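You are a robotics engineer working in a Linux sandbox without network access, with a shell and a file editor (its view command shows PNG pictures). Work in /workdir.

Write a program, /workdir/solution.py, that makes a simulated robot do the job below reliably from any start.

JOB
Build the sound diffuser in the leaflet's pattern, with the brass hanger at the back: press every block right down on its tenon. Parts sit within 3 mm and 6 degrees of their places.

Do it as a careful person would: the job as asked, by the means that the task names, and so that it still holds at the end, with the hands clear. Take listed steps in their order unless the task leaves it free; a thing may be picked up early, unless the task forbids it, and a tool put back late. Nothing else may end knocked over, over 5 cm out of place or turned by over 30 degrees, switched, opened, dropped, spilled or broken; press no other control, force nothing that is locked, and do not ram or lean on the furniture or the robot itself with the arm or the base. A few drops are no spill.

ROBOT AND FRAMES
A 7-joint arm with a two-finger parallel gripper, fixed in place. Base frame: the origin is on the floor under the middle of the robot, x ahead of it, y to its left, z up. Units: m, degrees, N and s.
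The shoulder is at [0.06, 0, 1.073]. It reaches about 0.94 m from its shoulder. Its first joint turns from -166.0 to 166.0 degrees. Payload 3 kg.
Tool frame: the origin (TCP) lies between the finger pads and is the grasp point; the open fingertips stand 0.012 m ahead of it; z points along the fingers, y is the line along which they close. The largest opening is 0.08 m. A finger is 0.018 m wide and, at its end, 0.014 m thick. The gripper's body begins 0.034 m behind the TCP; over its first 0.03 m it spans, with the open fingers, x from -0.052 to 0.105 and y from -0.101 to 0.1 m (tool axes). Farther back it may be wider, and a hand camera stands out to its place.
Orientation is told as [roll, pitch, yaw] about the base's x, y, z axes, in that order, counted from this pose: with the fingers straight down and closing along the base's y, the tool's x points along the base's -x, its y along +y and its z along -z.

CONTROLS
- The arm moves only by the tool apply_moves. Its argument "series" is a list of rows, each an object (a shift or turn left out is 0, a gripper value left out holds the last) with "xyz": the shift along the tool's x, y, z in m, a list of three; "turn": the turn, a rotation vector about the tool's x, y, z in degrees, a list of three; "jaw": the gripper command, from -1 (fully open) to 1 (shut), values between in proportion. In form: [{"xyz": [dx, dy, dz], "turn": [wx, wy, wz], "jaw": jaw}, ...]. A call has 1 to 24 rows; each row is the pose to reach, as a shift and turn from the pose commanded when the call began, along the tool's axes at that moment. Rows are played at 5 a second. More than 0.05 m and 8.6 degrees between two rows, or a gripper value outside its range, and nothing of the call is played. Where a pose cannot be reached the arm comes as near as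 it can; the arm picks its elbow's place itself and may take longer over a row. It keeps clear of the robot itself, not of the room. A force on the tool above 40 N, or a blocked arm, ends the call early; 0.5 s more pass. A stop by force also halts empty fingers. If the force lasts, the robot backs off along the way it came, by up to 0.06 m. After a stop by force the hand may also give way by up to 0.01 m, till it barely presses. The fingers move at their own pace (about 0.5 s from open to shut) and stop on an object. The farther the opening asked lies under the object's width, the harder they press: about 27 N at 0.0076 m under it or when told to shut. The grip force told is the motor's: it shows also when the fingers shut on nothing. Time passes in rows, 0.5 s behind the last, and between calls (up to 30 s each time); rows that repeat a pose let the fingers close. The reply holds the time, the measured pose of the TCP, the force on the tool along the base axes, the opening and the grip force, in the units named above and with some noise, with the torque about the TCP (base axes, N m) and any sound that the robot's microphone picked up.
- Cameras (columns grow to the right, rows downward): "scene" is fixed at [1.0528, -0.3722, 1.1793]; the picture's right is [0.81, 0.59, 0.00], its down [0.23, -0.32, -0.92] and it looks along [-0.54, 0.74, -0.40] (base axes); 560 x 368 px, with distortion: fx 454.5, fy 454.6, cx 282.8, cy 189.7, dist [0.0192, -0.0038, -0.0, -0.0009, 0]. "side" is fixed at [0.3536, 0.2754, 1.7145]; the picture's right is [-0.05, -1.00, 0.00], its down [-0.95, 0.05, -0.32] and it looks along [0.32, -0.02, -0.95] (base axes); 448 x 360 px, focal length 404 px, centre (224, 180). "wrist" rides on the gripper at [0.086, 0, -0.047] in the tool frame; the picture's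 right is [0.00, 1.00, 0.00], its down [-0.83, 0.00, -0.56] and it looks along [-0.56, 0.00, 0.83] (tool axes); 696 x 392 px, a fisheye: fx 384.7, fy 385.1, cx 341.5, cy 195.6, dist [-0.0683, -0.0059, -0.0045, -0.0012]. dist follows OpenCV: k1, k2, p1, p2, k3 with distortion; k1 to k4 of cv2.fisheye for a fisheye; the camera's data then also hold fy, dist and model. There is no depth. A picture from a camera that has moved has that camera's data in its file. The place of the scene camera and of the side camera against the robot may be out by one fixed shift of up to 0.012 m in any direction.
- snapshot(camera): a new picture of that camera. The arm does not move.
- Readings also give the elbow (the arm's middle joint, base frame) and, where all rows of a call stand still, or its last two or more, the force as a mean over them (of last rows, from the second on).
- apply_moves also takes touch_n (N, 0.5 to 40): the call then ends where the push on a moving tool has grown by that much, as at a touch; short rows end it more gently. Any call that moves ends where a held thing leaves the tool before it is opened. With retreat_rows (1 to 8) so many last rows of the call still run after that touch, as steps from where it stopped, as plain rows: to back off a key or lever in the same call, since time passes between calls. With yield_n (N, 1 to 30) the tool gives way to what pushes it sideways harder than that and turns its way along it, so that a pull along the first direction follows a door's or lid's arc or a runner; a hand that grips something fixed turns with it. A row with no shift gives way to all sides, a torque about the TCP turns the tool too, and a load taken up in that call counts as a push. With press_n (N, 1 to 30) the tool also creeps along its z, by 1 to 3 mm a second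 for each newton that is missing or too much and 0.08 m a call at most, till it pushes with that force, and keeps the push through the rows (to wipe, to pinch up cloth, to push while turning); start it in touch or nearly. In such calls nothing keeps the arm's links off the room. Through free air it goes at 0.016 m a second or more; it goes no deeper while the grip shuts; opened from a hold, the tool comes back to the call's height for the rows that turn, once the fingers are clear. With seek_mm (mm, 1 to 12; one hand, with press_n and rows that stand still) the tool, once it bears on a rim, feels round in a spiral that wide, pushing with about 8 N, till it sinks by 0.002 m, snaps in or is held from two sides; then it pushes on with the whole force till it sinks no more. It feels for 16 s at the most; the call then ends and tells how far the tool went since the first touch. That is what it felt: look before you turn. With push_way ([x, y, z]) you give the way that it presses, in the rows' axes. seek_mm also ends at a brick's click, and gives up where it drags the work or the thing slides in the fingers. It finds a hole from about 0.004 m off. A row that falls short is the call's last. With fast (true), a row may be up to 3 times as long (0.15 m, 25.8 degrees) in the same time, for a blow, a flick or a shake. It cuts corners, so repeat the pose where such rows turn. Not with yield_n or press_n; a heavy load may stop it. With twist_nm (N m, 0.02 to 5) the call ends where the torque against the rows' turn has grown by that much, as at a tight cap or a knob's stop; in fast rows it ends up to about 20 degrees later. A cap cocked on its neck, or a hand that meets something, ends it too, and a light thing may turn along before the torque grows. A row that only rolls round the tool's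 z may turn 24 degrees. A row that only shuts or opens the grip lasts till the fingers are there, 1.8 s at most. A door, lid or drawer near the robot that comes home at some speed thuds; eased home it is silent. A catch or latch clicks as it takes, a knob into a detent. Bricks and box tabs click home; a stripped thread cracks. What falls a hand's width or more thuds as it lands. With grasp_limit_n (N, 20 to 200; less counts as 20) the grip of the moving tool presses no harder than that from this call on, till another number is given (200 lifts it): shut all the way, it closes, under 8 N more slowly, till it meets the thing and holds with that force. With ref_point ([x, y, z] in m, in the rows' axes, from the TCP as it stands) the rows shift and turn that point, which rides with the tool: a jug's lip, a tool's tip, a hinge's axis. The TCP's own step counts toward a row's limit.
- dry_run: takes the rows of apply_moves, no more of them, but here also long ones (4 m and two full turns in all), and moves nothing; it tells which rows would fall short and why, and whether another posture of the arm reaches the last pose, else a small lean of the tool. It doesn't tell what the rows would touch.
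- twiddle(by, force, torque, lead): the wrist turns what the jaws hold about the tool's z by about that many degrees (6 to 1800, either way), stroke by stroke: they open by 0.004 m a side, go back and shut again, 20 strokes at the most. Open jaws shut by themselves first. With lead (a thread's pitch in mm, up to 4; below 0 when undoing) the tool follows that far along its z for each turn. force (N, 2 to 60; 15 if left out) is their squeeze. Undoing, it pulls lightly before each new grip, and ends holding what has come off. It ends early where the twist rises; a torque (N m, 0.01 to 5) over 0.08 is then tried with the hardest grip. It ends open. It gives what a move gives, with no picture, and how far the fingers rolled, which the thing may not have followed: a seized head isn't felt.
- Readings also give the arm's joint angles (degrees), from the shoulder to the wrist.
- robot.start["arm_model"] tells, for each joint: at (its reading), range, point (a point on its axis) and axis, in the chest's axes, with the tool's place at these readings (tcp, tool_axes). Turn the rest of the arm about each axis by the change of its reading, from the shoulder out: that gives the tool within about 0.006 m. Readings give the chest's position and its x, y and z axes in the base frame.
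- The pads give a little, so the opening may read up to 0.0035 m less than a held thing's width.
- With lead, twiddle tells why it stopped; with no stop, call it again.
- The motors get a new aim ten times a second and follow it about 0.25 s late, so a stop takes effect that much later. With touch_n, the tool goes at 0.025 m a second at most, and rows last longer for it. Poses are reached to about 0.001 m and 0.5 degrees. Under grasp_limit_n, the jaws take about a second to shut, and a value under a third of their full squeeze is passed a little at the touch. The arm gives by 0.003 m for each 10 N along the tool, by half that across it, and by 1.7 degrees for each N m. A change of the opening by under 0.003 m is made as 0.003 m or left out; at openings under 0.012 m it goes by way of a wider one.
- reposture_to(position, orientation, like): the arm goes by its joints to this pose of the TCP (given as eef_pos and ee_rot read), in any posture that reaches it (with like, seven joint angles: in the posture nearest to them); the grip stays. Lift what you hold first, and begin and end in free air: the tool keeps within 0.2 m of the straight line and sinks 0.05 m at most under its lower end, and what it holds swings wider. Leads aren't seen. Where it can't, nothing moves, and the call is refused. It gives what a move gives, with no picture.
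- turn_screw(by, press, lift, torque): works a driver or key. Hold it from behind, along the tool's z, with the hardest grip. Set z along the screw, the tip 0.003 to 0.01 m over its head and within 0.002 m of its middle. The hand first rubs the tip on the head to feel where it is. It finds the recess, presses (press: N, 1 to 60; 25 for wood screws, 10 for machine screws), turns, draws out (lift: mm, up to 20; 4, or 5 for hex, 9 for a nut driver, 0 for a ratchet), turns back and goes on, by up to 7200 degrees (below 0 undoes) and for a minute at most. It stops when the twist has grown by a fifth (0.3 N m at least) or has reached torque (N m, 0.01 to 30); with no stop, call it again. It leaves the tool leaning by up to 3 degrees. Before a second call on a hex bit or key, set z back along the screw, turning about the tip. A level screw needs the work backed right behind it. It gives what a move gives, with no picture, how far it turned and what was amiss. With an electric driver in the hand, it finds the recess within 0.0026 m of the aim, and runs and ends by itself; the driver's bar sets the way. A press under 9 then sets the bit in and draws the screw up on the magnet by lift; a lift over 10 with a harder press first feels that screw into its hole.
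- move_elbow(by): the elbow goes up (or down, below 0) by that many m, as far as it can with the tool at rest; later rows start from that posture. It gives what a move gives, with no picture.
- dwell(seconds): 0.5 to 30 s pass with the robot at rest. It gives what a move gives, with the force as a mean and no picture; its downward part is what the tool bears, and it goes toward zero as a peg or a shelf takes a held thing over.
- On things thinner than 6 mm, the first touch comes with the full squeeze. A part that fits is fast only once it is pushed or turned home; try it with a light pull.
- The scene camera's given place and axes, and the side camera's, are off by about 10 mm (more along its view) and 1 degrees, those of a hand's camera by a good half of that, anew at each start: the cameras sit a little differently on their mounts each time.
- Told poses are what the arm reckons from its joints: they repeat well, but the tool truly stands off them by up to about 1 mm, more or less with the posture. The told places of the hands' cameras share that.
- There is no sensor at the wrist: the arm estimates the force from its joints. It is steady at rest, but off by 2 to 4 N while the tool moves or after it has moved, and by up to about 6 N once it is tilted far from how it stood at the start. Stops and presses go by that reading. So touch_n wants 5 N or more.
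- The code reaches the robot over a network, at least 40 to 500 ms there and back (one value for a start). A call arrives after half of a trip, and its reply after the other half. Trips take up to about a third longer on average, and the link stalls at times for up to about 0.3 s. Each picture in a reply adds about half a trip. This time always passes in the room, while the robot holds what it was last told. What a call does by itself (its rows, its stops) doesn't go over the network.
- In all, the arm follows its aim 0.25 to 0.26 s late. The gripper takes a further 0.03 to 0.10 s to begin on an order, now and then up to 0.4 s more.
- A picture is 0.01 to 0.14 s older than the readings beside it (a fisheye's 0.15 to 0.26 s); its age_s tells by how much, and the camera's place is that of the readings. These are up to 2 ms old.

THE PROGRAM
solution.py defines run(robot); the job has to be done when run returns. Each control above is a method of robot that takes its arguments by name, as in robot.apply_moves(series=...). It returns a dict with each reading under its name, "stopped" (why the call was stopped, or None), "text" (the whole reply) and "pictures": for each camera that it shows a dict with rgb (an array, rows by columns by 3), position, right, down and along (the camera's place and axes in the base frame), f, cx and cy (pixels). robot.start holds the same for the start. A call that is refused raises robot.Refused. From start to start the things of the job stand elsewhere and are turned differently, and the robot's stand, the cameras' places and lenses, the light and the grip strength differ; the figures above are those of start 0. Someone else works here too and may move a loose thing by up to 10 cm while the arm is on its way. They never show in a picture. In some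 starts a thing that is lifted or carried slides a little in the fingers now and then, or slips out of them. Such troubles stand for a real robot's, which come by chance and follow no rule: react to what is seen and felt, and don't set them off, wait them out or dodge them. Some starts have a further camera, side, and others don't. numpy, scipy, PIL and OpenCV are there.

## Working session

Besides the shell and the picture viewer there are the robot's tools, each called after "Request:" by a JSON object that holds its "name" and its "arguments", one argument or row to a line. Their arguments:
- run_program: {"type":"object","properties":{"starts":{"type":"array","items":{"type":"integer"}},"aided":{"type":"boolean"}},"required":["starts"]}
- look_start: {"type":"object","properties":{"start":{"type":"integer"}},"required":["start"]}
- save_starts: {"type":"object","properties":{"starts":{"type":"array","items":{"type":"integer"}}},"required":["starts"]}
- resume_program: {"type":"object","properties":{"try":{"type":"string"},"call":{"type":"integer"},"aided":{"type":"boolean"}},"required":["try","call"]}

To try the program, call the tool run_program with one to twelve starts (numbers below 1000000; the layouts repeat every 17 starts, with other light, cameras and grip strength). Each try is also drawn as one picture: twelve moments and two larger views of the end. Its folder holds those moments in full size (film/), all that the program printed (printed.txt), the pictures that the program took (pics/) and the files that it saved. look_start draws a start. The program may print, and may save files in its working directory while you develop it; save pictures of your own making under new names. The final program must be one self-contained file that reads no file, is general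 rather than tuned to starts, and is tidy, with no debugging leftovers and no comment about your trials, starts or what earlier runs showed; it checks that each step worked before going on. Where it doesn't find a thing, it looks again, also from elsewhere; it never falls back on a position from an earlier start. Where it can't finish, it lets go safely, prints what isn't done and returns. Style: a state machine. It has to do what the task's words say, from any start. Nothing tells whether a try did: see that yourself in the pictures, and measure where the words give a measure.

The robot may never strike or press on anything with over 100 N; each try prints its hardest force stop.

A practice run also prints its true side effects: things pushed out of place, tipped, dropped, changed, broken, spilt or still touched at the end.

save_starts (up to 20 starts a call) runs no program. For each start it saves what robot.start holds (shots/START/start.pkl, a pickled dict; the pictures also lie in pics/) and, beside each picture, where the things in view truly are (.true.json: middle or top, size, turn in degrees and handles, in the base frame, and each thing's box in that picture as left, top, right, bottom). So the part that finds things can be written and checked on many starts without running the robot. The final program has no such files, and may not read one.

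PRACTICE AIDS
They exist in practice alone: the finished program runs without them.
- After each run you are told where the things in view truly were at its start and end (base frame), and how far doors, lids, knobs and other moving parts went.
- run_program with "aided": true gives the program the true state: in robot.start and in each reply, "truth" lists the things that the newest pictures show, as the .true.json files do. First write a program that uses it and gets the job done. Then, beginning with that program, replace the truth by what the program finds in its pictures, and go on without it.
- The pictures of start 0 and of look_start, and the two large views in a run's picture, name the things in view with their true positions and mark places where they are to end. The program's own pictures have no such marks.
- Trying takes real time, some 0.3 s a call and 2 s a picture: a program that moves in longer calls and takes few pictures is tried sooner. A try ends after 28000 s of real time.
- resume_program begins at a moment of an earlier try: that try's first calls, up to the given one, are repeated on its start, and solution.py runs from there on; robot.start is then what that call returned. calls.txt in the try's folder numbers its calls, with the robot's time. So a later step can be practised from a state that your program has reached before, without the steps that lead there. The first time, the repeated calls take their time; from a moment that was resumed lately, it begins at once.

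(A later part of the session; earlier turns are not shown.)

```bash
cd /workdir && ls && wc -l p*.py dbg.py && cat build.sh && cat p0.py p1.py
```

```text
__pycache__
build.sh
calib_exp.py
collect.py
dbg.py
dev.py
exp.py
lib0.py
p0.py
p1.py
p2.py
p3.py
p4.py
p5.py
p6.py
p7.py
pics
pp.py
runs
sheet.py
shots
solution.py
start0
t_col.py
t_dbg.py
t_dbg2.py
t_end.py
t_find.py
t_lab.py
t_leaf.py
t_plan.py
t_prop.py
v
x0.npy
  218 p0.py
  165 p1.py
  231 p2.py
  104 p3.py
  169 p4.py
  117 p5.py
  305 p6.py
  387 p7.py
    4 pp.py
   64 dbg.py
 1764 total
#!/bin/sh
cd /workdir; if [ "$1" = final ]; then cat p[0-9].py > solution.py; else cat p[0-9].py dbg.py > solution.py; fi; python3 -m py_compile solution.py && wc -l solution.py
"""Builds the sound diffuser shown on the leaflet, using the hand camera alone.

The program finds the base, calibrates the camera on it, reads the pattern and surveys the blocks.
It then mounts them in the leaflet's order, short to tall. Blocks that are in the hand's way are
parked, and lying ones are stood up first. Units are metres, newtons and, for angles, degrees.
"""
import itertools
from dataclasses import dataclass, field, replace
from enum import Enum, auto

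import cv2
import numpy as np
from scipy.optimize import least_squares, minimize
from scipy.spatial.transform import Rotation

# The kit. The colours stand in the order of the leaflet's steps.
HEIGHTS = {"black": 0.030, "teal": 0.055, "cream": 0.080, "orange": 0.105}
BLOCK_WIDTH, BEVEL = 0.045, 0.0003
MORTISE_WIDTH = 0.018
BASE_WIDTH, BASE_THICKNESS = 0.204, 0.018
GRID, PITCH = 4, 0.048
TENON_WIDTH, TENON_HEIGHT = 0.016, 0.014
MAT_THICKNESS = 0.008
WORK_AREA = ((-0.52, 0.54), (-0.25, 0.28))  # to the right of and behind the base's middle
BENCH_HEIGHTS = np.arange(0.70, 0.84, 0.02)

# Redness, blueness and lightness against the base's wood, and their spreads. All bare wood is "cream".
TINTS = {"black": ((-0.22, 0.30, -1.25), (0.08, 0.08, 0.55)),
         "teal": ((-0.82, 0.31, -0.70), (0.13, 0.07, 0.60)),
         "cream": ((-0.07, 0.06, 0.00), (0.06, 0.10, 0.55)),
         "orange": ((0.28, -0.52, -0.50), (0.08, 0.24, 0.60)),
         "mat": ((-0.51, 0.19, -0.55), (0.04, 0.04, 0.35)),
         "paper": ((-0.22, 0.36, 0.30), (0.04, 0.06, 0.25))}

# The hand, in the tool frame.
MAX_OPENING = 0.08
RELEASE_OPENING = BLOCK_WIDTH + 0.006
FINGERTIP = 0.012
CAMERA_PLACE = np.array([0.086, 0.0, -0.047])
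CAMERA_SLANT = 34.2
FINGER_PARTS = [((-0.0095, 0.000, -0.012), (0.0095, 0.0145, FINGERTIP)),
                ((-0.0105, 0.004, -0.022), (0.0105, 0.0210, -0.010)),
                ((-0.0105, 0.008, -0.036), (0.0105, 0.0270, -0.020))]
HAND_PARTS = [((-0.025, -0.101, -0.047), (0.025, 0.101, -0.034)),
              ((-0.034, -0.104, -0.105), (0.034, 0.104, -0.047)),
              ((-0.053, -0.017, -0.090), (-0.028, 0.017, -0.043)),
              ((0.072, -0.016, -0.085), (0.113, 0.016, -0.048)),
              ((0.030, -0.007, -0.105), (0.085, 0.007, -0.065)),
              ((-0.046, -0.104, -0.145), (0.046, 0.104, -0.100)),
              ((-0.050, -0.050, -0.260), (0.050, 0.050, -0.145))]
GRIP_PITCHES = (0, -12, 12, -25, 25, -35, 35, -45, 45, -55, 55)
FINGERS_DOWN = np.diag([-1.0, 1.0, -1.0])
UP = np.array([0.0, 0.0, 1.0])


# ---------------------------------------------------------------------------------------------
# Geometry
# ---------------------------------------------------------------------------------------------

def unit(vector):
    return vector / np.linalg.norm(vector, axis=-1, keepdims=True)


def turn(rotation_vector):
    """The matrix of a rotation vector given in degrees."""
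    return cv2.Rodrigues(np.radians(np.asarray(rotation_vector, float)))[0]


def turn_between(axes_from, axes_to):
    """The rotation vector, in degrees about the base axes, that takes one frame to another."""
    return Rotation.from_matrix(axes_to @ axes_from.T).as_rotvec(degrees=True)


def swing(direction_from, direction_to):
    """The shortest rotation vector that takes one unit vector to another."""
    axis = np.cross(direction_from, direction_to)
    sine = np.linalg.norm(axis)
    return axis * np.degrees(np.arctan2(sine, direction_from @ direction_to)) / max(sine, 1e-12)


def heading_of(vector):
    return np.degrees(np.arctan2(vector[1], vector[0]))


def towards(heading):
    return np.array([np.cos(np.radians(heading)), np.sin(np.radians(heading)), 0.0])


def wrap(angle, period=360.0):
    return (angle + period / 2) % period - period / 2


def lattice(*ranges):
    """All combinations of the given coordinates, one to a row."""
    return np.stack(np.meshgrid(*ranges, indexing="ij"), -1).reshape(-1, len(ranges))


@dataclass(eq=False)
class Pose:
    """A frame: its origin, and its axes as the columns of a matrix."""
    origin: np.ndarray
    axes: np.ndarray

    def to_world(self, points):
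        return np.asarray(points) @ self.axes.T + self.origin

    def to_local(self, points):
        return (np.asarray(points) - self.origin) @ self.axes

    def __matmul__(self, other):
        return Pose(self.to_world(other.origin), self.axes @ other.axes)

    def inverse(self):
        return Pose(-self.origin @ self.axes, self.axes.T)

    def moved(self, shift=(0, 0, 0), rotation=(0, 0, 0)):
        """Shifted, and turned about its own origin, both in base axes."""
        return replace(self, origin=self.origin + shift, axes=turn(rotation) @ self.axes)

    def raised(self, height):
        return self.moved(UP * height)


@dataclass(eq=False)
class Box(Pose):
    half: np.ndarray

    def placed(self, pose):
        return replace(self, origin=pose.origin, axes=pose.axes)

    def carried_by(self, frame):
        """This box, given in a frame, in the world."""
        return self.placed(frame @ self)

    def grown(self, margin):
        return replace(self, half=self.half + margin)

    def corners(self):
        return self.to_world(lattice((-1, 1), (-1, 1), (-1, 1)) * self.half)

    def rise(self):
        """Half of its extent along the vertical."""
        return np.abs(self.axes[2]) @ self.half

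    def contains(self, points, margin=0.0):
        return (np.abs(self.to_local(points)) <= self.half + margin).all(-1)


def gaps(boxes, others, sweep=(0, 0, 0)):
    """At least how far each box, swept along a vector, stays from each other one; below 0 they overlap."""
    def stacked(group):
        return (np.array([box.origin for box in group]), np.array([box.axes.T for box in group]),
                np.array([box.half for box in group]))

    (origin_a, axes_a, half_a), (origin_b, axes_b, half_b) = stacked(boxes), stacked(others)
    half_sweep = np.asarray(sweep) / 2
    offsets = origin_a[:, None] + half_sweep - origin_b
    span_a, span_b = (half_a[:, None] @ np.abs(axes_a)), (half_b[:, None] @ np.abs(axes_b))[:, 0]
    result = (np.abs(offsets) - span_a - span_b - np.abs(half_sweep)).max(-1)
    a, b = np.nonzero(result < 0.03)
    crossed = np.cross(axes_a[a, :, None], axes_b[b, None]).reshape(-1, 9, 3)
    ways = unit(np.concatenate([axes_a[a], axes_b[b], crossed + 1e-9], 1))
    apart = np.abs(ways @ offsets[a, b, :, None])
    apart -= np.abs(ways @ axes_a[a].swapaxes(1, 2)) @ half_a[a, :, None]
    apart -= np.abs(ways @ axes_b[b].swapaxes(1, 2)) @ half_b[b, :, None]
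    result[a, b] = np.maximum(result[a, b], (apart[..., 0] - np.abs(ways @ half_sweep)).max(-1))
    return result


def box_between(low, high, frame=None):
    """The box with these opposite corners in a frame."""
    low, high = np.array(low, float), np.array(high, float)
    box = Box((low + high) / 2, np.eye(3), np.abs(high - low) / 2)
    return box if frame is None else box.carried_by(frame)


@dataclass(eq=False)
class Block(Box):
    """Its z axis runs from the mortise to the top, once ends_known says that this was seen."""
    colour: str
    ends_known: bool = False
    setbacks: int = 0

    @classmethod
    def of(cls, colour, origin, axes):
        half = np.array([BLOCK_WIDTH, BLOCK_WIDTH, HEIGHTS[colour]]) / 2
        return cls(np.array(origin, float), axes, half, colour)

    def move_to(self, pose):
        self.origin, self.axes = pose.origin, pose.axes

    def upright(self):
        return self.axes[2, 2] > 0.7

    def lean(self):
        """The rotation vector that would lay its lowest face level."""
        k = np.argmax(np.abs(self.axes[2]))
        return swing(self.axes[:, k] * np.sign(self.axes[2, k]), UP)


def tool_axes(heading, pitch=0.0):
    """The tool's axes with the camera facing along heading; pitch leans the hand that way."""
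    return turn(UP * heading) @ turn([0, pitch, 0]) @ FINGERS_DOWN


def finger_boxes(tool, opening):
    """Both fingers, each as its pad and its slanted root."""
    return [box_between(*((np.array(part) + [0, opening / 2, 0]) * [1, side, 1]), tool)
            for side in (-1, 1) for part in FINGER_PARTS]


def body_boxes(tool):
    """The hand behind the fingers, with some room to spare."""
    return [box_between(*part, tool).grown(0.003) for part in HAND_PARTS]


def hand_boxes(tool, opening):
    return finger_boxes(tool, opening) + body_boxes(tool)

# ---------------------------------------------------------------------------------------------
# The arm
# ---------------------------------------------------------------------------------------------

class Chain:
    """The arm's kinematics, to tell beforehand what it reaches and where its wrist will be."""
    LIMIT_MARGIN = 5.0
    LEAST_ELBOW_BEND, LEAST_WRIST_BEND = 42.0, 12.0

    def __init__(self, start):
        model = start["arm_model"]
        chest = Pose(np.array(start["chest position"]), np.array(start["chest axes"]).T)
        self.zero = np.array(model["at"])
        self.points = chest.to_world(model["point"])
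        self.axes = unit(np.array(model["axis"]) @ chest.axes.T)
        self.tool = chest @ Pose(np.array(model["tcp"]), np.array(model["tool_axes"]).T)
        self.shoulder = self.points[1]
        self.roll_middle = np.mean(model["range"][6])
        self.low, self.high = (np.array(model["range"]) + [self.LIMIT_MARGIN, -self.LIMIT_MARGIN]).T
        self.low[3], self.low[5] = self.LEAST_ELBOW_BEND, self.LEAST_WRIST_BEND

    def forward(self, joints):
        """The tool's pose, and a point on and the direction of each joint's axis."""
        link = Pose(np.zeros(3), np.eye(3))
        points, axes = [], []
        for point, axis, angle in zip(self.points, self.axes, joints - self.zero):
            points.append(link.to_world(point))
            axes.append(link.axes @ axis)
            rotation = turn(axis * angle)
            link = link @ Pose(point - rotation @ point, rotation)
        return link @ self.tool, np.array(points), np.array(axes)

    def solve(self, pose, joints, elbow_up=False):
        """The joints nearest to the given ones that reach pose, or None."""
        for _ in range(25):
            tool, points, axes = self.forward(joints)
            error = np.r_[pose.origin - tool.origin, 0.3 * cv2.Rodrigues(pose.axes @ tool.axes.T)[0][:, 0]]
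            jacobian = np.vstack([np.cross(axes, tool.origin - points).T, 0.3 * axes.T])
            if elbow_up:
                error = np.r_[error, -0.1 * np.radians(joints[2])]
                jacobian = np.vstack([jacobian, 0.1 * np.eye(7)[2]])
            if np.abs(error).max() < 3e-4:
                return joints if ((joints > self.low) & (joints < self.high)).all() else None
            damped = jacobian @ jacobian.T + 2e-4 * np.eye(len(error))
            step = np.degrees(jacobian.T @ np.linalg.solve(damped, error))
            joints = joints + step * min(1.0, 25.0 / np.abs(step).max())
        return None

    def posture(self, pose):
        """The elbow-up joints for a pose, or None where it is out of easy reach."""
        bearing = self.bearing(pose.origin)
        return self.solve(pose, np.array([bearing, 25, 0, 105, 0, 55, bearing - self.split(pose)[0]]), True)

    def follow(self, poses, joints):
        """The joints after the tool has gone through the poses, or None where it can't."""
        for pose in poses:
            joints = self.solve(pose, joints)
            if joints is None:
                break
        return joints

    def forearm(self, joints):
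        """A box round the forearm and the wrist."""
        _, points, axes = self.forward(joints)
        along = axes[4] * np.sign(axes[4] @ (points[5] - points[3]))
        frame = Pose(points[5], np.array([along, axes[5], np.cross(along, axes[5])]).T)
        return box_between((-0.3, -0.1, -0.06), (0.06, 0.1, 0.06), frame)

    def bearing(self, point):
        return heading_of(point - self.shoulder)

    def distance(self, points):
        return np.linalg.norm((points - self.shoulder)[..., :2], axis=-1)

    def split(self, pose):
        """The tool's heading, unwrapped as the last joint must turn, and its lean off the vertical."""
        lean = swing(-UP, pose.axes[:, 2])
        middle = self.bearing(pose.origin) - self.roll_middle
        heading = middle + wrap(heading_of(-(turn(-lean) @ pose.axes)[:, 0]) - middle)
        return heading, turn(-UP * heading) @ lean

    def between(self, start, end, step=0.04, step_angle=7.5):
        """Evenly spaced poses on the straight way from start to end, without start itself."""
        (heading0, lean0), (heading1, lean1) = self.split(start), self.split(end)
        angle = np.hypot(heading1 - heading0, np.linalg.norm(lean1 - lean0))
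        count = int(np.ceil(max(np.linalg.norm(end.origin - start.origin) / step, angle / step_angle, 1)))
        return [Pose(start.origin + t * (end.origin - start.origin),
                     turn(UP * (heading0 + t * (heading1 - heading0))) @ turn(lean0 + t * (lean1 - lean0))
                     @ FINGERS_DOWN)
                for t in np.arange(1, count + 1) / count]

    def through(self, waypoints, step=0.04):
        """The poses from the first waypoint on through the others, with a pause at each."""
        poses = []
        for start, end in zip(waypoints, waypoints[1:]):
            if np.abs(start.origin - end.origin).max() > 1e-5 or np.abs(start.axes - end.axes).max() > 1e-4:
                poses += self.between(start, end, step) + [end]
        return poses or [waypoints[-1]]


class Arm:
    """Sends moves, and keeps track of the commanded pose and the newest readings."""
    MAX_ROWS = 24

    def __init__(self, robot):
        self.robot = robot
        self.chain = Chain(robot.start)
        self.snaps = 0
        self._note(robot.start)
        self.aim = self.pose

    def _note(self, reply):
        rotation = Rotation.from_euler("xyz", reply["ee_rot"], degrees=True).as_matrix()
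        self.pose = Pose(np.array(reply["eef_pos"]), rotation @ FINGERS_DOWN)
        self.joints = np.array(reply["joint angles"])
        self.force = np.array(reply["force"])
        self.opening = reply["gripper_width"]
        self.stopped = reply["stopped"]
        self.snaps += any(line.startswith("heard") and "snap" in line for line in reply["text"].split("\n"))

    def miss(self, pose):
        """How far the tool stands off a pose, as a distance and an angle."""
        return (np.linalg.norm(pose.origin - self.pose.origin),
                np.linalg.norm(turn_between(self.pose.axes, pose.axes)))

    def play(self, poses, opening=None, **options):
        """Goes through the poses, one to a row. Tells whether it got through without a stop."""
        for first in range(0, len(poses), self.MAX_ROWS):
            part = poses[first:first + self.MAX_ROWS]
            rows = [{"xyz": self.aim.to_local(pose.origin).tolist(),
                     "turn": (turn_between(self.aim.axes, pose.axes) @ self.aim.axes).tolist()} for pose in part]
            if opening is not None:
                rows = [dict(row, jaw=float(np.clip(1 - 2 * opening / MAX_OPENING, -1, 1))) for row in rows]
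            self._note(self.robot.apply_moves(series=rows, **options))
            distance, angle = self.miss(part[-1])
            arrived = not self.stopped and distance < 0.004 and angle < 2.5
            self.aim = Pose(part[-1].origin, part[-1].axes) if arrived else self.pose
            if not arrived:
                return False
        return True

    def go(self, *waypoints, opening=None, step=0.04, **options):
        """Goes straight from waypoint to waypoint, coming to rest at each."""
        return self.play(self.chain.through((self.aim,) + waypoints, step), opening, **options)

    def trim(self, pose, tolerance=0.0003):
        """Corrects what is left of the way to a pose, by the measured one."""
        for _ in range(3):
            distance, angle = self.miss(pose)
            if distance < tolerance and angle < 0.3:
                break
            self.aim = self.pose
            self.go(pose)

    def set_jaws(self, opening):
        self.play([self.aim], opening)

    def raise_elbow(self):
        if abs(self.joints[2]) > 15:
            self._note(self.robot.move_elbow(by=0.3))

    def picture(self):
        return self.robot.snapshot(camera="wrist")["pictures"]["wrist"]
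```

```bash
cd /workdir && cat p2.py p3.py
```

```text
# ---------------------------------------------------------------------------------------------
# Pictures, and fitting boxes to them
# ---------------------------------------------------------------------------------------------

@dataclass
class Camera:
    """What is learnt about the hand camera: its true place in its told frame, and its colour cast."""
    mount: Pose = field(default_factory=lambda: Pose(np.zeros(3), np.eye(3)))
    cast: np.ndarray = field(default_factory=lambda: np.zeros(3))


class View:
    """One picture of the hand camera."""
    WIDEST_RAY = np.radians(57)

    def __init__(self, picture, camera, tool, opening):
        self.camera = camera
        self.image = cv2.GaussianBlur(picture["rgb"].astype(np.float32), (0, 0), 0.7)
        self.size = np.array(self.image.shape[1::-1])
        self.told = Pose(np.array(picture["position"]),
                         np.array([picture["right"], picture["down"], picture["along"]]).T)
        self.focal = np.array([picture["f"], picture["fy"]])
        self.centre = np.array([picture["cx"], picture["cy"]])
        self.distortion = np.r_[picture["dist"][::-1], 1.0]
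        self.tool = tool
        self.hand = finger_boxes(tool, opening)

    @property
    def eye(self):
        return self.told @ self.camera.mount

    def project(self, points):
        local = self.eye.to_local(points)
        radius = np.hypot(local[..., 0], local[..., 1]) + 1e-12
        angle = np.minimum(np.arctan2(radius, local[..., 2]), 1.3)
        scale = angle * np.polyval(self.distortion, angle ** 2) / radius
        return local[..., :2] * scale[..., None] * self.focal + self.centre

    def rays(self, pixels):
        """The unit directions in which these pixels look."""
        flat = (pixels - self.centre) / self.focal
        radius = np.linalg.norm(flat, axis=-1, keepdims=True) + 1e-12
        angles = np.linspace(0, 1.3, 400)
        angle = np.interp(radius, angles * np.polyval(self.distortion, angles ** 2), angles)
        return np.concatenate([flat / radius * np.sin(angle), np.cos(angle)], -1) @ self.eye.axes.T

    def sees(self, points, boxes=(), margin=0.0):
        """Which points lie in the picture and are hidden neither by the fingers nor by the boxes."""
        shape, points = points.shape[:-1], points.reshape(-1, 3)
        eye, pixels = self.eye, self.project(points)
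        rays = points - eye.origin
        seen = ((pixels > 3) & (pixels < self.size - 4)).all(-1)
        seen &= unit(rays) @ eye.axes[:, 2] > np.cos(self.WIDEST_RAY)
        hiding = [(box, 0.002) for box in self.hand] + [(box, margin) for box in boxes]
        places = np.array([box.origin for box, _ in hiding]) - eye.origin
        axes = np.array([box.axes for box, _ in hiding])
        halves = np.array([box.half + grown for box, grown in hiding])
        near_miss = (places ** 2).sum(1) - (unit(rays) @ places.T) ** 2 < (halves ** 2).sum(1)
        point, box = np.nonzero(near_miss & seen[:, None])
        middle = np.einsum("bi,bij->bj", places, axes)[box]
        local = np.einsum("bi,bij->bj", rays[point], axes[box]) + 1e-12
        low, high = (middle - halves[box]) / local, (middle + halves[box]) / local
        near, far = np.minimum(low, high).max(-1), np.maximum(low, high).min(-1)
        seen[point[(near < far) & (near > 0) & (near < 0.985)]] = False
        return seen.reshape(shape)

    def sample(self, pixels, image=None):
        """The picture's values at pixels of any shape."""
        image = self.image if image is None else image
        flat = pixels.reshape(-1, 2).astype(np.float32)
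        padded = np.pad(flat, ((0, 512 - len(flat) % 512), (0, 0))).reshape(-1, 512, 2)
        values = cv2.remap(image, padded, None, cv2.INTER_LINEAR, borderMode=cv2.BORDER_REPLICATE)
        return values.reshape((-1,) + image.shape[2:])[:len(flat)].reshape(pixels.shape[:-1] + image.shape[2:])

    def tints(self, points):
        """The colours at these points, against that of the base once it is known."""
        return tint(self.sample(self.project(points))) - self.camera.cast


def tint(rgb):
    """Colours as redness, blueness and lightness, all on a log scale."""
    logs = np.log(rgb + 4.0)
    return np.stack([logs[..., 0] - logs[..., 1], logs[..., 2] - logs[..., 1], logs.mean(-1)], -1)


def looks_like(tints, name):
    """Which of the tints are nearer to this material's than to any other's."""
    middles, spreads = np.array(list(TINTS.values()), np.float32).transpose(1, 0, 2)
    distances = (((tints[..., None, :] - middles) / spreads) ** 2).sum(-1)
    index = list(TINTS).index(name)
    return ((distances + 2 * np.log(spreads).sum(-1)).argmin(-1) == index) & (distances[..., index] < 25)


class Edges:
    """Points on a model's edges in one view, each with the picture's contrast along a line across it."""
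    STEP = 0.5

    def __init__(self, view, points, directions, reach):
        self.view, self.points = view, points
        self.pixels = view.project(points)
        along = unit(view.project(points + 1e-4 * directions) - self.pixels)
        self.normals = along[:, ::-1] * [-1, 1]
        count = int(np.ceil(reach / self.STEP))
        self.offsets = np.arange(-count, count + 1) * self.STEP
        across = np.arange(-count - 2, count + 3) * self.STEP
        lines = self.pixels[:, None] + self.normals[:, None] * across[:, None]
        profile = view.sample(lines[:, :, None] + along[:, None, None] * np.array([-2.0, 0, 2.0])[:, None]).mean(2)
        jump = profile[:, 4:] - profile[:, :-4]
        grey = jump.mean(-1, keepdims=True)
        self.slope = np.sqrt(grey[..., 0] ** 2 + 3 * ((jump - grey) ** 2).sum(-1))
        self.contrast = self.slope / ((profile[:, 4:] + profile[:, :-4]).mean(-1) / 2 + 25)

    def motion(self, pivot):
        """How each point moves across its edge, in pixels, per metre and degree of the model's motion."""
        nudged = self.view.project(self.points[:, None] + 1e-5 * np.eye(3)) - self.pixels[:, None]
        shift = (nudged * self.normals[:, None]).sum(-1) / 1e-5
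        return np.hstack([shift, np.radians(np.cross(self.points - pivot, shift))])

    def nearest(self, spread):
        """For each point the offset of the likeliest edge nearby, and that edge's contrast."""
        middle = self.slope[:, 1:-1]
        peaks = (middle >= self.slope[:, :-2]) & (middle > self.slope[:, 2:])
        merit = peaks * np.sqrt(self.contrast[:, 1:-1]) * np.exp(-0.5 * (self.offsets[1:-1] / spread) ** 2)
        rows, best = np.arange(len(merit)), merit.argmax(1) + 1
        before, at, after = (self.slope[rows, best + k] for k in (-1, 0, 1))
        between = np.clip(0.5 * (before - after) / np.minimum(before - 2 * at + after, -1e-6), -0.5, 0.5)
        return self.offsets[best] + between * self.STEP, self.contrast[rows, best] * (merit.max(1) > 0)


def clarity(contrast):
    """How surely a contrast is an edge, from 0 to 1."""
    return contrast ** 2 / (contrast ** 2 + 0.07 ** 2)


def box_edges(box, view, count, bevel=0.0):
    """Points on the box's edges that face the view, their directions, and which are on its outline."""
    eye = box.to_local(view.eye.origin)
    spots = (np.arange(count) + 0.5) / count * 1.8 - 0.9
    points, directions, outline = [], [], []
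    for a, b, c in ((0, 1, 2), (1, 2, 0), (2, 0, 1)):
        for side_b, side_c in itertools.product((-1, 1), repeat=2):
            facing = np.array([side_b * eye[b] - box.half[b], side_c * eye[c] - box.half[c]]) / np.linalg.norm(eye)
            if facing.max() > 0 and not 0 < facing.min() < 0.1:
                edge = np.empty((count, 3))
                edge[:, a] = spots * box.half[a]
                edge[:, b], edge[:, c] = side_b * (box.half[b] - bevel), side_c * (box.half[c] - bevel)
                points.append(edge)
                directions += [box.axes[:, a]] * count
                outline += [facing.min() <= 0] * count
    return box.to_world(np.vstack(points)), np.array(directions), np.array(outline)


def fit(model, edges_of, views, freedom, search=True):
    """Moves a model onto the pictures' edges.

    edges_of(model, view) gives the visible edge points, their directions and their weights.
    freedom is a matrix whose columns are the shifts and turns by which the model may be off.
    """
    def measure(reach):
        found = [(view,) + edges_of(model, view) for view in views]
        found = [(Edges(view, points, directions, reach), weights)
                 for view, points, directions, weights in found if len(points)]
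        if not found:
            return None
        return ([edges for edges, _ in found], np.concatenate([weights for _, weights in found]),
                np.vstack([edges.motion(model.origin) for edges, _ in found]) @ freedom)

    def shifted(amounts):
        change = freedom @ amounts
        return model.moved(change[:3], change[3:])

    total = np.zeros(freedom.shape[1])
    measured = measure(2.0) if search else None
    if measured:
        edges, weights, motion = measure(min(40.0, 3 + np.percentile(np.abs(measured[2]).sum(1), 80)))
        total = best_alignment(np.vstack([clarity(e.contrast) for e in edges]) * weights[:, None], motion)
        model = shifted(total)
    for spread in (2.0, 1.2, 0.8):
        measured = measure(2 * spread + 1)
        if not measured:
            break
        edges, weights, motion = measured
        offsets, contrast = np.hstack([e.nearest(spread) for e in edges])
        step = np.zeros_like(total)
        for _ in range(4):
            trust = weights * clarity(contrast) / (1 + ((offsets - motion @ step) / (0.6 * spread)) ** 2)
            weighted = motion.T * trust
            step = np.linalg.solve(weighted @ motion + 4 * np.eye(len(total)), weighted @ offsets - total)
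        total, model = total + step, shifted(step)
    return model


def best_alignment(merit, motion):
    """The motion, each part between -1 and 1, that brings the most points onto edges."""
    generator = np.random.default_rng(0)
    rows, middle = np.arange(len(merit)), merit.shape[1] // 2
    leaders = np.zeros((1, motion.shape[1]))
    for span, blur, keep in ((1.0, 0.12, 8), (0.3, 0.06, 4), (0.12, 0.03, 1)):
        soft = cv2.GaussianBlur(merit.astype(np.float32), (0, 1), max(1.0, blur * middle))
        soft[:, [0, -1]] = 0
        tries = np.repeat(leaders, 1200 // len(leaders), 0)
        tries = np.vstack([leaders, tries + generator.uniform(-span, span, tries.shape)])
        columns = np.clip(np.rint(tries @ motion.T / Edges.STEP).astype(int) + middle, 0, 2 * middle)
        leaders = tries[np.argsort(-soft[rows, columns].sum(1))[:keep]]
    return leaders[0]


def support(model, edges_of, views):
    """The share of a model's visible edge points that lie on an edge, and how many are visible."""
    met = total = 0.0
    for view in views:
        points, directions, weights = edges_of(model, view)
        if len(points):
            offsets, contrast = Edges(view, points, directions, 3.0).nearest(1.5)
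            met += weights @ (clarity(contrast) * np.exp(-(offsets / 1.7) ** 4))
            total += weights.sum()
    return met / max(total, 1e-6), total


def freedom_of(x=0.0, y=0.0, z=0.0, roll=0.0, pitch=0.0, yaw=0.0, axes=np.eye(3), lever=np.zeros(3)):
    """The freedom matrix for shifts along and turns about some axes; lever runs from the pivot to the model."""
    amounts = np.array([x, y, z, roll, pitch, yaw])
    matrix = np.kron(np.eye(2), axes)
    matrix[:3, 3:] = np.radians(np.cross(axes.T, lever).T)
    return (matrix * amounts)[:, amounts > 0]


def plan_points(frame, us, vs, height=0.0):
    """A level grid of points in a frame, with rows along v and columns along u."""
    return frame.to_world(np.stack(np.broadcast_arrays(us[None], vs[:, None], height), -1))

# ---------------------------------------------------------------------------------------------
# The base. Its frame lies in the middle of its top: u to the right, v towards the hanger.
# ---------------------------------------------------------------------------------------------

def base_box(base):
    return box_between((-BASE_WIDTH / 2, -BASE_WIDTH / 2, -BASE_THICKNESS), (BASE_WIDTH / 2, BASE_WIDTH / 2, 0), base)


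def cell_pose(base, cell):
    """The foot of a tenon. Rows count from the hanger, columns from the left."""
    row, column = np.array(cell) - (GRID - 1) / 2
    return base @ Pose(np.array([column * PITCH, -row * PITCH, 0.0]), np.eye(3))


def rim_edges(base, view, boxes=()):
    """The base's top edges where they stand clear against the mat, or its own side."""
    eye = base.to_local(view.eye.origin)
    spots = np.linspace(-0.96, 0.96, 25) * BASE_WIDTH / 2
    points, directions, weights = [], [], []
    for heading in (0, 90, 180, 270):
        out, along = towards(heading), towards(heading + 90)
        facing = (eye @ out - BASE_WIDTH / 2) / eye[2]
        if not 0 < facing < 0.2:
            points.append(out * BASE_WIDTH / 2 + spots[:, None] * along - UP * 2 * BEVEL)
            directions += [base.axes @ along] * len(spots)
            weights += [1.0 if facing <= 0 else 0.25] * len(spots)
    points = base.to_world(np.vstack(points))
    seen = view.sees(points, boxes, 0.002)
    return points[seen], np.array(directions)[seen], np.array(weights)[seen]


def spot_base(view):
    """Looks for a wooden square on green with a brass tab at one side. Gives its frame or None."""
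    cell = 0.004
    span = np.arange(-0.5, 0.5, cell)
    offsets = np.arange(-34, 35) * cell
    eye = view.eye
    wood_redness = np.percentile(view.tints(eye.origin + view.rays(lattice(*map(np.arange, view.size))[::50]))[:, 0], 65)
    best_score, best = 0.0, None
    for height in BENCH_HEIGHTS:
        aim = eye.origin + eye.axes[:, 2] * (height - eye.origin[2]) / eye.axes[2, 2]
        points = plan_points(Pose(aim, np.eye(3)), span, span)
        seen, redness = view.sees(points), view.tints(points)[..., 0] - wood_redness
        wood, green = np.float32(seen & (redness > -0.16)), np.float32(seen & (redness < -0.24))
        for heading in range(0, 90, 5):
            c, s = towards(heading)[:2]
            ring = np.maximum(np.abs(c * offsets + s * offsets[:, None]), np.abs(c * offsets[:, None] - s * offsets))
            ring -= BASE_WIDTH / 2
            inside, outside = np.float32(ring < 0) * (1 + 4 * (ring > -0.012)), np.float32((ring > 0.002) & (ring < 0.018))
            score = cv2.filter2D(wood, -1, inside / inside.sum()) * cv2.filter2D(green, -1, outside / outside.sum())
            if score.max() > best_score:
                best_score = score.max()
                best = Pose(points.reshape(-1, 3)[score.argmax()], turn(UP * heading))
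    if best_score < 0.4:
        return None
    base = fit(best, rim_edges, [view], freedom_of(0.008, 0.008, 0.015, yaw=4))
    if support(base, rim_edges, [view])[0] < 0.55:
        return None
    sides = [base.moved(rotation=UP * heading) for heading in (0, 90, 180, 270)]
    tab = lattice((-0.014, -0.009, 0.009, 0.014), BASE_WIDTH / 2 + np.array([0.010, 0.014, 0.018]), [-0.014])
    yellowness = [-np.percentile(view.tints(side.to_world(tab))[:, 1], 30) for side in sides]
    order = np.argsort(yellowness)
    return sides[order[-1]] if yellowness[order[-1]] - yellowness[order[-2]] > 0.2 else None


def calibrate(camera, base, views):
    """Finds the camera's true place on the hand, and its colour cast, together with the base's pose.

    Gives the base and the typical miss in pixels.
    """
    first = base

    def unpack(x):
        camera.mount = Pose(x[:3] / 1000, turn(x[3:6]))
        return first.moved(x[6:9] / 1000, UP * x[9])

    x = np.r_[camera.mount.origin * 1000, turn_between(np.eye(3), camera.mount.axes), np.zeros(4)]
    settled = [fit(base, rim_edges, [view], freedom_of(0.012, 0.012, 0.012, yaw=3)) for view in views]
    for spread in (1.5, 1.5, 1.0):
        matches = []
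        for view, seen_as in zip(views, settled):
            points, directions, weights = rim_edges(seen_as, view)
            if len(points) >= 25 and support(seen_as, rim_edges, [view])[0] > 0.5:
                edges = Edges(view, points, directions, 4.0)
                offsets, contrast = edges.nearest(spread)
                matches.append((view, seen_as.to_local(points), edges.pixels + edges.normals * offsets[:, None],
                                edges.normals * np.sqrt(weights * clarity(contrast))[:, None]))
        if len(matches) < 3:
            return first, np.inf

        def misses(x):
            frame = unpack(x)
            found = [((view.project(frame.to_world(points)) - pixels) * normals).sum(1)
                     for view, points, pixels, normals in matches]
            return np.concatenate(found + [x[:3] / 10, x[3:6]])

        result = least_squares(misses, x, loss="soft_l1", f_scale=0.4)
        x = result.x
        settled = [unpack(x)] * len(views)
    board = settled[0].to_world(lattice(*[np.linspace(-0.44, 0.44, 15) * BASE_WIDTH] * 2, [0]))
    camera.cast = camera.cast + np.median(np.vstack([view.tints(board)[view.sees(board)] for view in views]), 0)
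    return settled[0], np.percentile(np.abs(result.fun), 70)
```

```bash
cd /workdir && cat p4.py p5.py
```

```text
# ---------------------------------------------------------------------------------------------
# The blocks
# ---------------------------------------------------------------------------------------------

def outline_of(others, count=9):
    """Gives the edges_of function for a block among other boxes."""
    def edges_of(block, view):
        points, directions, outline = box_edges(block, view, count, BEVEL)
        seen = view.sees(points, others, 0.001)
        return points[seen], directions[seen], np.where(outline, 1.0, 0.6)[seen]
    return edges_of


def facing_points(box, view, count=4):
    """Points spread over the box's faces that look towards the view."""
    eye = box.to_local(view.eye.origin)
    spots = lattice(*[np.linspace(-0.75, 0.75, count)] * 2)
    faces = [np.insert(spots, k, np.sign(eye[k]), 1) for k in range(3)
             if abs(eye[k]) - box.half[k] > 0.2 * np.linalg.norm(eye)]
    return box.to_world(np.vstack(faces + [np.empty((0, 3))]) * box.half)


def colour_share(block, views, others):
    """The share of the block's visible face points that show its colour, and how many are visible."""
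    met = total = 0
    for view in views:
        points = facing_points(block, view)
        points = points[view.sees(points, others, 0.002)]
        met += looks_like(view.tints(points), block.colour).sum()
        total += len(points)
    return met / max(total, 1), total


def evidence(block, views, others):
    """How well the pictures bear a block out, from 0 to 1."""
    edges, count = support(block, outline_of(others), views)
    return edges * colour_share(block, views, others)[0] ** 2 * count / (count + 6)


def level_picture(views, points, others):
    """What the views agree on at a level grid of points: each colour's share, and directed edges."""
    count = np.full(points.shape[:2], 0.7, np.float32)
    shares = {colour: np.zeros_like(count) for colour in HEIGHTS}
    edges = np.zeros(count.shape, np.complex64)
    for view in views:
        seen = cv2.erode(np.uint8(view.sees(points, others, 0.001)), None) > 0
        rgb = view.sample(view.project(points))
        tints = tint(rgb[seen]) - view.camera.cast
        for colour, share in shares.items():
            share[seen] += looks_like(tints, colour)
        slope = (cv2.Sobel(rgb, -1, 1, 0) + 1j * cv2.Sobel(rgb, -1, 0, 1)) / (4 * rgb.mean(-1, keepdims=True) + 100)
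        doubled = (slope ** 2).mean(-1)
        edges += seen * doubled / (np.abs(doubled) + 0.1 ** 2)
        count += seen
    return {colour: share / count for colour, share in shares.items()}, edges / count


def propose_blocks(views, base, region, floors, colours, others):
    """Rough poses, the likeliest first, of blocks that rest level on floors of these heights."""
    cell = 0.003
    us, vs = (np.arange(low, high, cell) for low, high in region)
    offsets = np.arange(-21, 22) * cell
    lying = turn([0, 90, 0])
    pictures, found = {}, []
    for floor, colour, rest in itertools.product(floors, colours, (np.eye(3), lying)):
        half = np.abs(rest @ Block.of(colour, np.zeros(3), rest).half)
        level = round(floor + 2 * half[2] - base.origin[2], 3)
        points = plan_points(base, us, vs, level)
        if level not in pictures:
            pictures[level] = level_picture(views, points, others)
        shares, edges = pictures[level]
        headings = np.arange(0, 180 if rest is lying else 90, 7.5)
        scores = []
        for heading in headings:
            c, s = towards(heading)[:2]
            out = np.abs([c * offsets + s * offsets[:, None], c * offsets[:, None] - s * offsets]) - half[:2, None, None]
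            sides = np.float32(np.exp(-(out / cell) ** 2) * (out[::-1] < -cell))
            inside = np.float32(out.max(0) < -cell)
            across = np.real(edges * np.exp(-2j * np.radians(heading))).astype(np.float32)
            first, second = (cv2.filter2D(np.maximum(sign * across, 0), -1, side / side.sum())
                             for sign, side in zip((1, -1), sides))
            scores.append(np.sqrt(np.abs(first * second)) * cv2.filter2D(shares[colour], -1, inside / inside.sum()))
        best, choice = np.max(scores, 0), np.argmax(scores, 0)
        for index in zip(*np.nonzero((best == cv2.dilate(best, np.ones((9, 9)))) & (best > 0.08))):
            axes = base.axes @ turn(UP * headings[choice[index]]) @ rest
            found.append((best[index], Block.of(colour, points[index] - UP * half[2], axes)))
    return sorted(found, key=lambda entry: -entry[0])


def settle(block, views, others, shift=0.004, angle=5.0):
    """Fits a block to the views in all six ways."""
    return fit(block, outline_of(others), views, freedom_of(shift, shift, shift, angle, angle, angle))


def find_blocks(views, base, region, floors, known, fixtures):
    """The blocks that the views show besides the known ones, up to the kit's number of each colour."""
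    found = []

    def lacking(colour):
        return sum(block.colour == colour for block in known + found) < GRID

    def is_new(block):
        return lacking(block.colour) and gaps([block], known + found + fixtures).min() > -0.006

    for needed in (0.55, 0.45, 0.35):
        colours = list(filter(lacking, HEIGHTS))
        others = known + found + fixtures
        proposals = propose_blocks(views, base, region, floors, colours, others)
        candidates = []
        for colour in colours:
            for block in [block for _, block in proposals if block.colour == colour and is_new(block)][:8]:
                block = settle(block, views, others)
                candidates.append((evidence(block, views, others), block))
        for score, block in sorted(candidates, key=lambda entry: -entry[0]):
            if score > needed and is_new(block):
                found.append(block)
    for block in found:
        others = [other for other in known + found + fixtures if other is not block]
        rivals = [block.axes] + [np.roll(block.axes, k, 1) for k in (1, 2) if block.colour == "teal"]
        rivals = [settle(replace(block, axes=axes), views, others, 0.005, 3.0) for axes in rivals]
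        block.move_to(max(rivals, key=lambda rival: evidence(rival, views, others)))
    return found


def mortise_mark(block, end, views, others):
    """How much darker than its rim an end face is in the middle; None if no view shows it well."""
    spots = lattice(*[np.linspace(-0.016, 0.016, 17)] * 2)
    points = block.to_world(np.c_[spots, np.full(len(spots), end * block.half[2])])
    facing = [(unit(view.eye.origin - points.mean(0)) @ block.axes[:, 2] * end, view) for view in views]
    facing = [(cosine, view) for cosine, view in facing
              if cosine > 0.45 and np.linalg.norm(view.eye.origin - points[0]) < 0.6 * cosine
              and view.sees(points, others, 0.001).all()]
    if not facing:
        return None
    lightness = max(facing, key=lambda entry: entry[0])[1].tints(points)[:, 2]
    terms = np.c_[np.ones(len(spots)), spots]
    ring = np.abs(spots).max(1)
    rim, middle = ring > MORTISE_WIDTH / 2 + 0.002, ring < MORTISE_WIDTH / 2
    trend = terms @ np.linalg.lstsq(terms[rim], lightness[rim], rcond=None)[0]
    return np.percentile((trend - lightness)[middle], 85)


def read_ends(block, views, others):
    """Finds out, if the views show it, which end has the mortise. Tells whether the block was turned round."""
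    marks = {end: mortise_mark(block, end, views, others) for end in (-1, 1)}
    tops = {-end if mark > 0.18 else end for end, mark in marks.items() if mark is not None and not 0.12 < mark <= 0.18}
    if block.ends_known or len(tops) != 1:
        return False
    block.ends_known = True
    if tops == {-1}:
        block.axes = block.axes @ turn([180, 0, 0])
    return tops == {-1}


def fit_in_hand(held, view):
    """Where the held block sits in the tool frame, given where it last sat; None if it isn't seen there."""
    def refitted(slide_x, slide_z, pitch):
        block = held.carried_by(view.tool @ Pose(np.array([slide_x, 0, slide_z]), turn([0, pitch, 0])))
        freedom = freedom_of(0.004, 0.001, 0.005, 0.7, 6.0, 0.7, view.tool.axes, block.origin - view.tool.origin)
        block = fit(block, outline_of([], 16), [view], freedom)
        return evidence(block, [view], []), block

    score, block = refitted(0, 0, 0)
    if score < 0.6:
        starts = lattice((0, -0.007, 0.007), (0, -0.007, 0.007, 0.014), (0, -10, 10, -20, 20, -32, 32))
        score, block = max((refitted(*start) for start in starts), key=lambda entry: entry[0])
    return block.carried_by(view.tool.inverse()) if score > 0.3 else None


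# ---------------------------------------------------------------------------------------------
# The leaflet and the bench
# ---------------------------------------------------------------------------------------------

def mean_picture(views, points, others):
    """The median tint that the views show at a grid of points; nan where fewer than two see it."""
    tints = np.array([np.where(view.sees(points, others, 0.004)[..., None], view.tints(points), np.nan)
                      for view in views])
    count = np.isfinite(tints[..., :1]).sum(0)
    middle = np.take_along_axis(np.sort(tints, 0), (count // 2)[None], 0)[0]
    return np.where(count >= 2, middle, np.nan)


def print_detail(view):
    """The picture's light and dark marks where they lie on paper, and 0 elsewhere."""
    tints = tint(view.image) - view.camera.cast
    pixels = lattice(*map(np.arange, view.size[::-1]))[:, ::-1]
    clear = view.sees(view.eye.origin + view.rays(pixels), view.hand, 0.006).reshape(tints.shape[:2])
    paper = cv2.morphologyEx(np.uint8(looks_like(tints, "paper")), cv2.MORPH_OPEN, np.ones((5, 5)))
    paper = cv2.morphologyEx(paper, cv2.MORPH_CLOSE, np.ones((75, 75))) * clear
    fine, coarse = (cv2.GaussianBlur(tints[..., 2], (0, 0), blur) for blur in (2.5, 10))
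    return np.float32((fine - coarse) * paper)


def find_leaflet(views, base):
    """The leaflet with its stand, as a box whose y runs up the card and whose z faces the reader, or None.

    The card lies in that plane behind the base on which the views' prints agree.
    """
    details = sorted(((view, print_detail(view)) for view in views), key=lambda entry: -np.abs(entry[1]).sum())[:5]

    def plane(x):
        return base @ Pose(np.array([0, x[0] / 1000, -BASE_THICKNESS - MAT_THICKNESS]),
                           turn(UP * x[1]) @ turn([x[2], 0, 0]))

    def discord(x, step):
        points = plan_points(plane(x), np.arange(-0.3, 0.3, step), np.arange(0.005, 0.18, step))
        marks = np.array([view.sample(view.project(points), detail) for view, detail in details])
        energy = (marks ** 2).sum(0)
        return (energy - marks.sum(0) ** 2).sum() / ((energy * ((marks != 0).sum(0) - 1)).sum() + 0.001 / step ** 2)

    rough = min(lattice(range(120, 300, 7), range(-20, 21, 4), range(40, 81, 8)), key=lambda x: discord(x, 0.013))
    fine = minimize(discord, rough, (0.005,), "Nelder-Mead",
                    options={"initial_simplex": rough + 4 * np.eye(4, 3), "xatol": 0.1})
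    if fine.fun > -0.6:
        return None
    card, xs = plane(fine.x), np.arange(-0.5, 0.5, 0.004)
    paper = looks_like(mean_picture(views, plan_points(card, xs, np.arange(0.004, 0.1, 0.004)), []), "paper")
    xs = xs[paper.mean(0) > 0.5]
    if len(xs) < 2:
        return None
    return box_between((xs[0] - 0.005, -0.01, -0.15), (xs[-1] + 0.005, 0.75 * np.ptp(xs), 0.003), card)


def read_pattern(views, leaflet, others):
    """The colour of each cell in the leaflet's square picture of the finished diffuser, or None."""
    step = 0.0015
    half_x, half_y, half_z = leaflet.half
    tints = mean_picture(views, plan_points(leaflet, np.arange(-half_x, half_x, step),
                                            np.arange(half_y, -half_y, -step), half_z - 0.003), others)
    paper = looks_like(tints, "paper")
    coloured = np.uint8(np.isfinite(tints[..., 0]) & ~paper)
    solid = cv2.morphologyEx(cv2.morphologyEx(coloured, cv2.MORPH_OPEN, np.ones((3, 3))), cv2.MORPH_CLOSE, np.ones((3, 3)))
    solid = cv2.morphologyEx(solid, cv2.MORPH_OPEN, np.ones((17, 17)))
    for left, top, width, height, area in cv2.connectedComponentsWithStats(solid)[2][1:]:
        if area < 0.9 * width * height or abs(width - height) > 0.12 * width:
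            continue
        pattern = {}
        for cell in itertools.product(range(GRID), repeat=2):
            middle = [top, left] + (0.5 + (np.array(cell) - (GRID - 1) / 2) * PITCH / BASE_WIDTH) * [height, width]
            row, column = middle.astype(int)
            patch = tints[row - 2:row + 3, column - 2:column + 3]
            pattern.update({cell: colour for colour in HEIGHTS if looks_like(patch, colour).mean() > 0.7})
        tab_on_top = coloured[top - 3, left + width // 2 - 3:left + width // 2 + 4].mean() > 0.5
        if tab_on_top and all(list(pattern.values()).count(colour) == GRID for colour in HEIGHTS):
            return pattern
    return None


class Ground:
    """The mat, and the bare table around it, where a block can be put down."""
    CELL = 0.004

    def __init__(self, views, base, others):
        self.frame = base
        self.us, self.vs = (np.arange(low, high, self.CELL) for low, high in WORK_AREA)
        points = plan_points(base, self.us, self.vs, -BASE_THICKNESS)
        green = np.uint8(looks_like(mean_picture(views, points, others), "mat"))
        green = cv2.morphologyEx(green, cv2.MORPH_OPEN, np.ones((3, 3))) > 0
        middle, size, heading = cv2.minAreaRect(np.float32(points[green][:, :2]))
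        self.mat_top = points[0, 0, 2]
        self.table_top = self.mat_top - MAT_THICKNESS
        self.mat = Box(np.r_[middle, self.table_top], turn(UP * heading), np.r_[np.array(size) / 2, MAT_THICKNESS])
        self.table = Box(np.r_[middle, self.table_top - 0.05], base.axes, np.array([1.0, 1.0, 0.05]))
        tints = mean_picture(views, points - UP * MAT_THICKNESS, others)
        bare = looks_like(tints, "cream")
        bare &= tints[..., 2] > np.median(tints[bare][:, 2]) - 0.22
        firm = cv2.morphologyEx(np.uint8(bare | self.mat.contains(points, 0.012)), cv2.MORPH_CLOSE, np.ones((3, 3)))
        self.to_edge = cv2.distanceTransform(np.pad(firm, 1), cv2.DIST_L2, 3)[1:-1, 1:-1] * self.CELL

    def edge_distance(self, points):
        """How far the points lie inside the firm and bare ground."""
        u, v, _ = self.frame.to_local(points).T
        return self.to_edge[np.searchsorted(self.vs[:-1], v), np.searchsorted(self.us[:-1], u)]

    def rest(self, block):
        """The level block set down at its place, or None where it wouldn't stand firm."""
        corners = block.corners()
        if self.edge_distance(corners).min() < 0.016:
            return None
        block = block.raised(self.mat_top + block.rise() - block.origin[2])
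        if (np.abs(self.mat.to_local(corners))[:, :2] < self.mat.half[:2] - 0.002).all():
            return block
        block = block.raised(-MAT_THICKNESS)
        return block if gaps([block], [self.mat])[0, 0] > 0.007 else None
```

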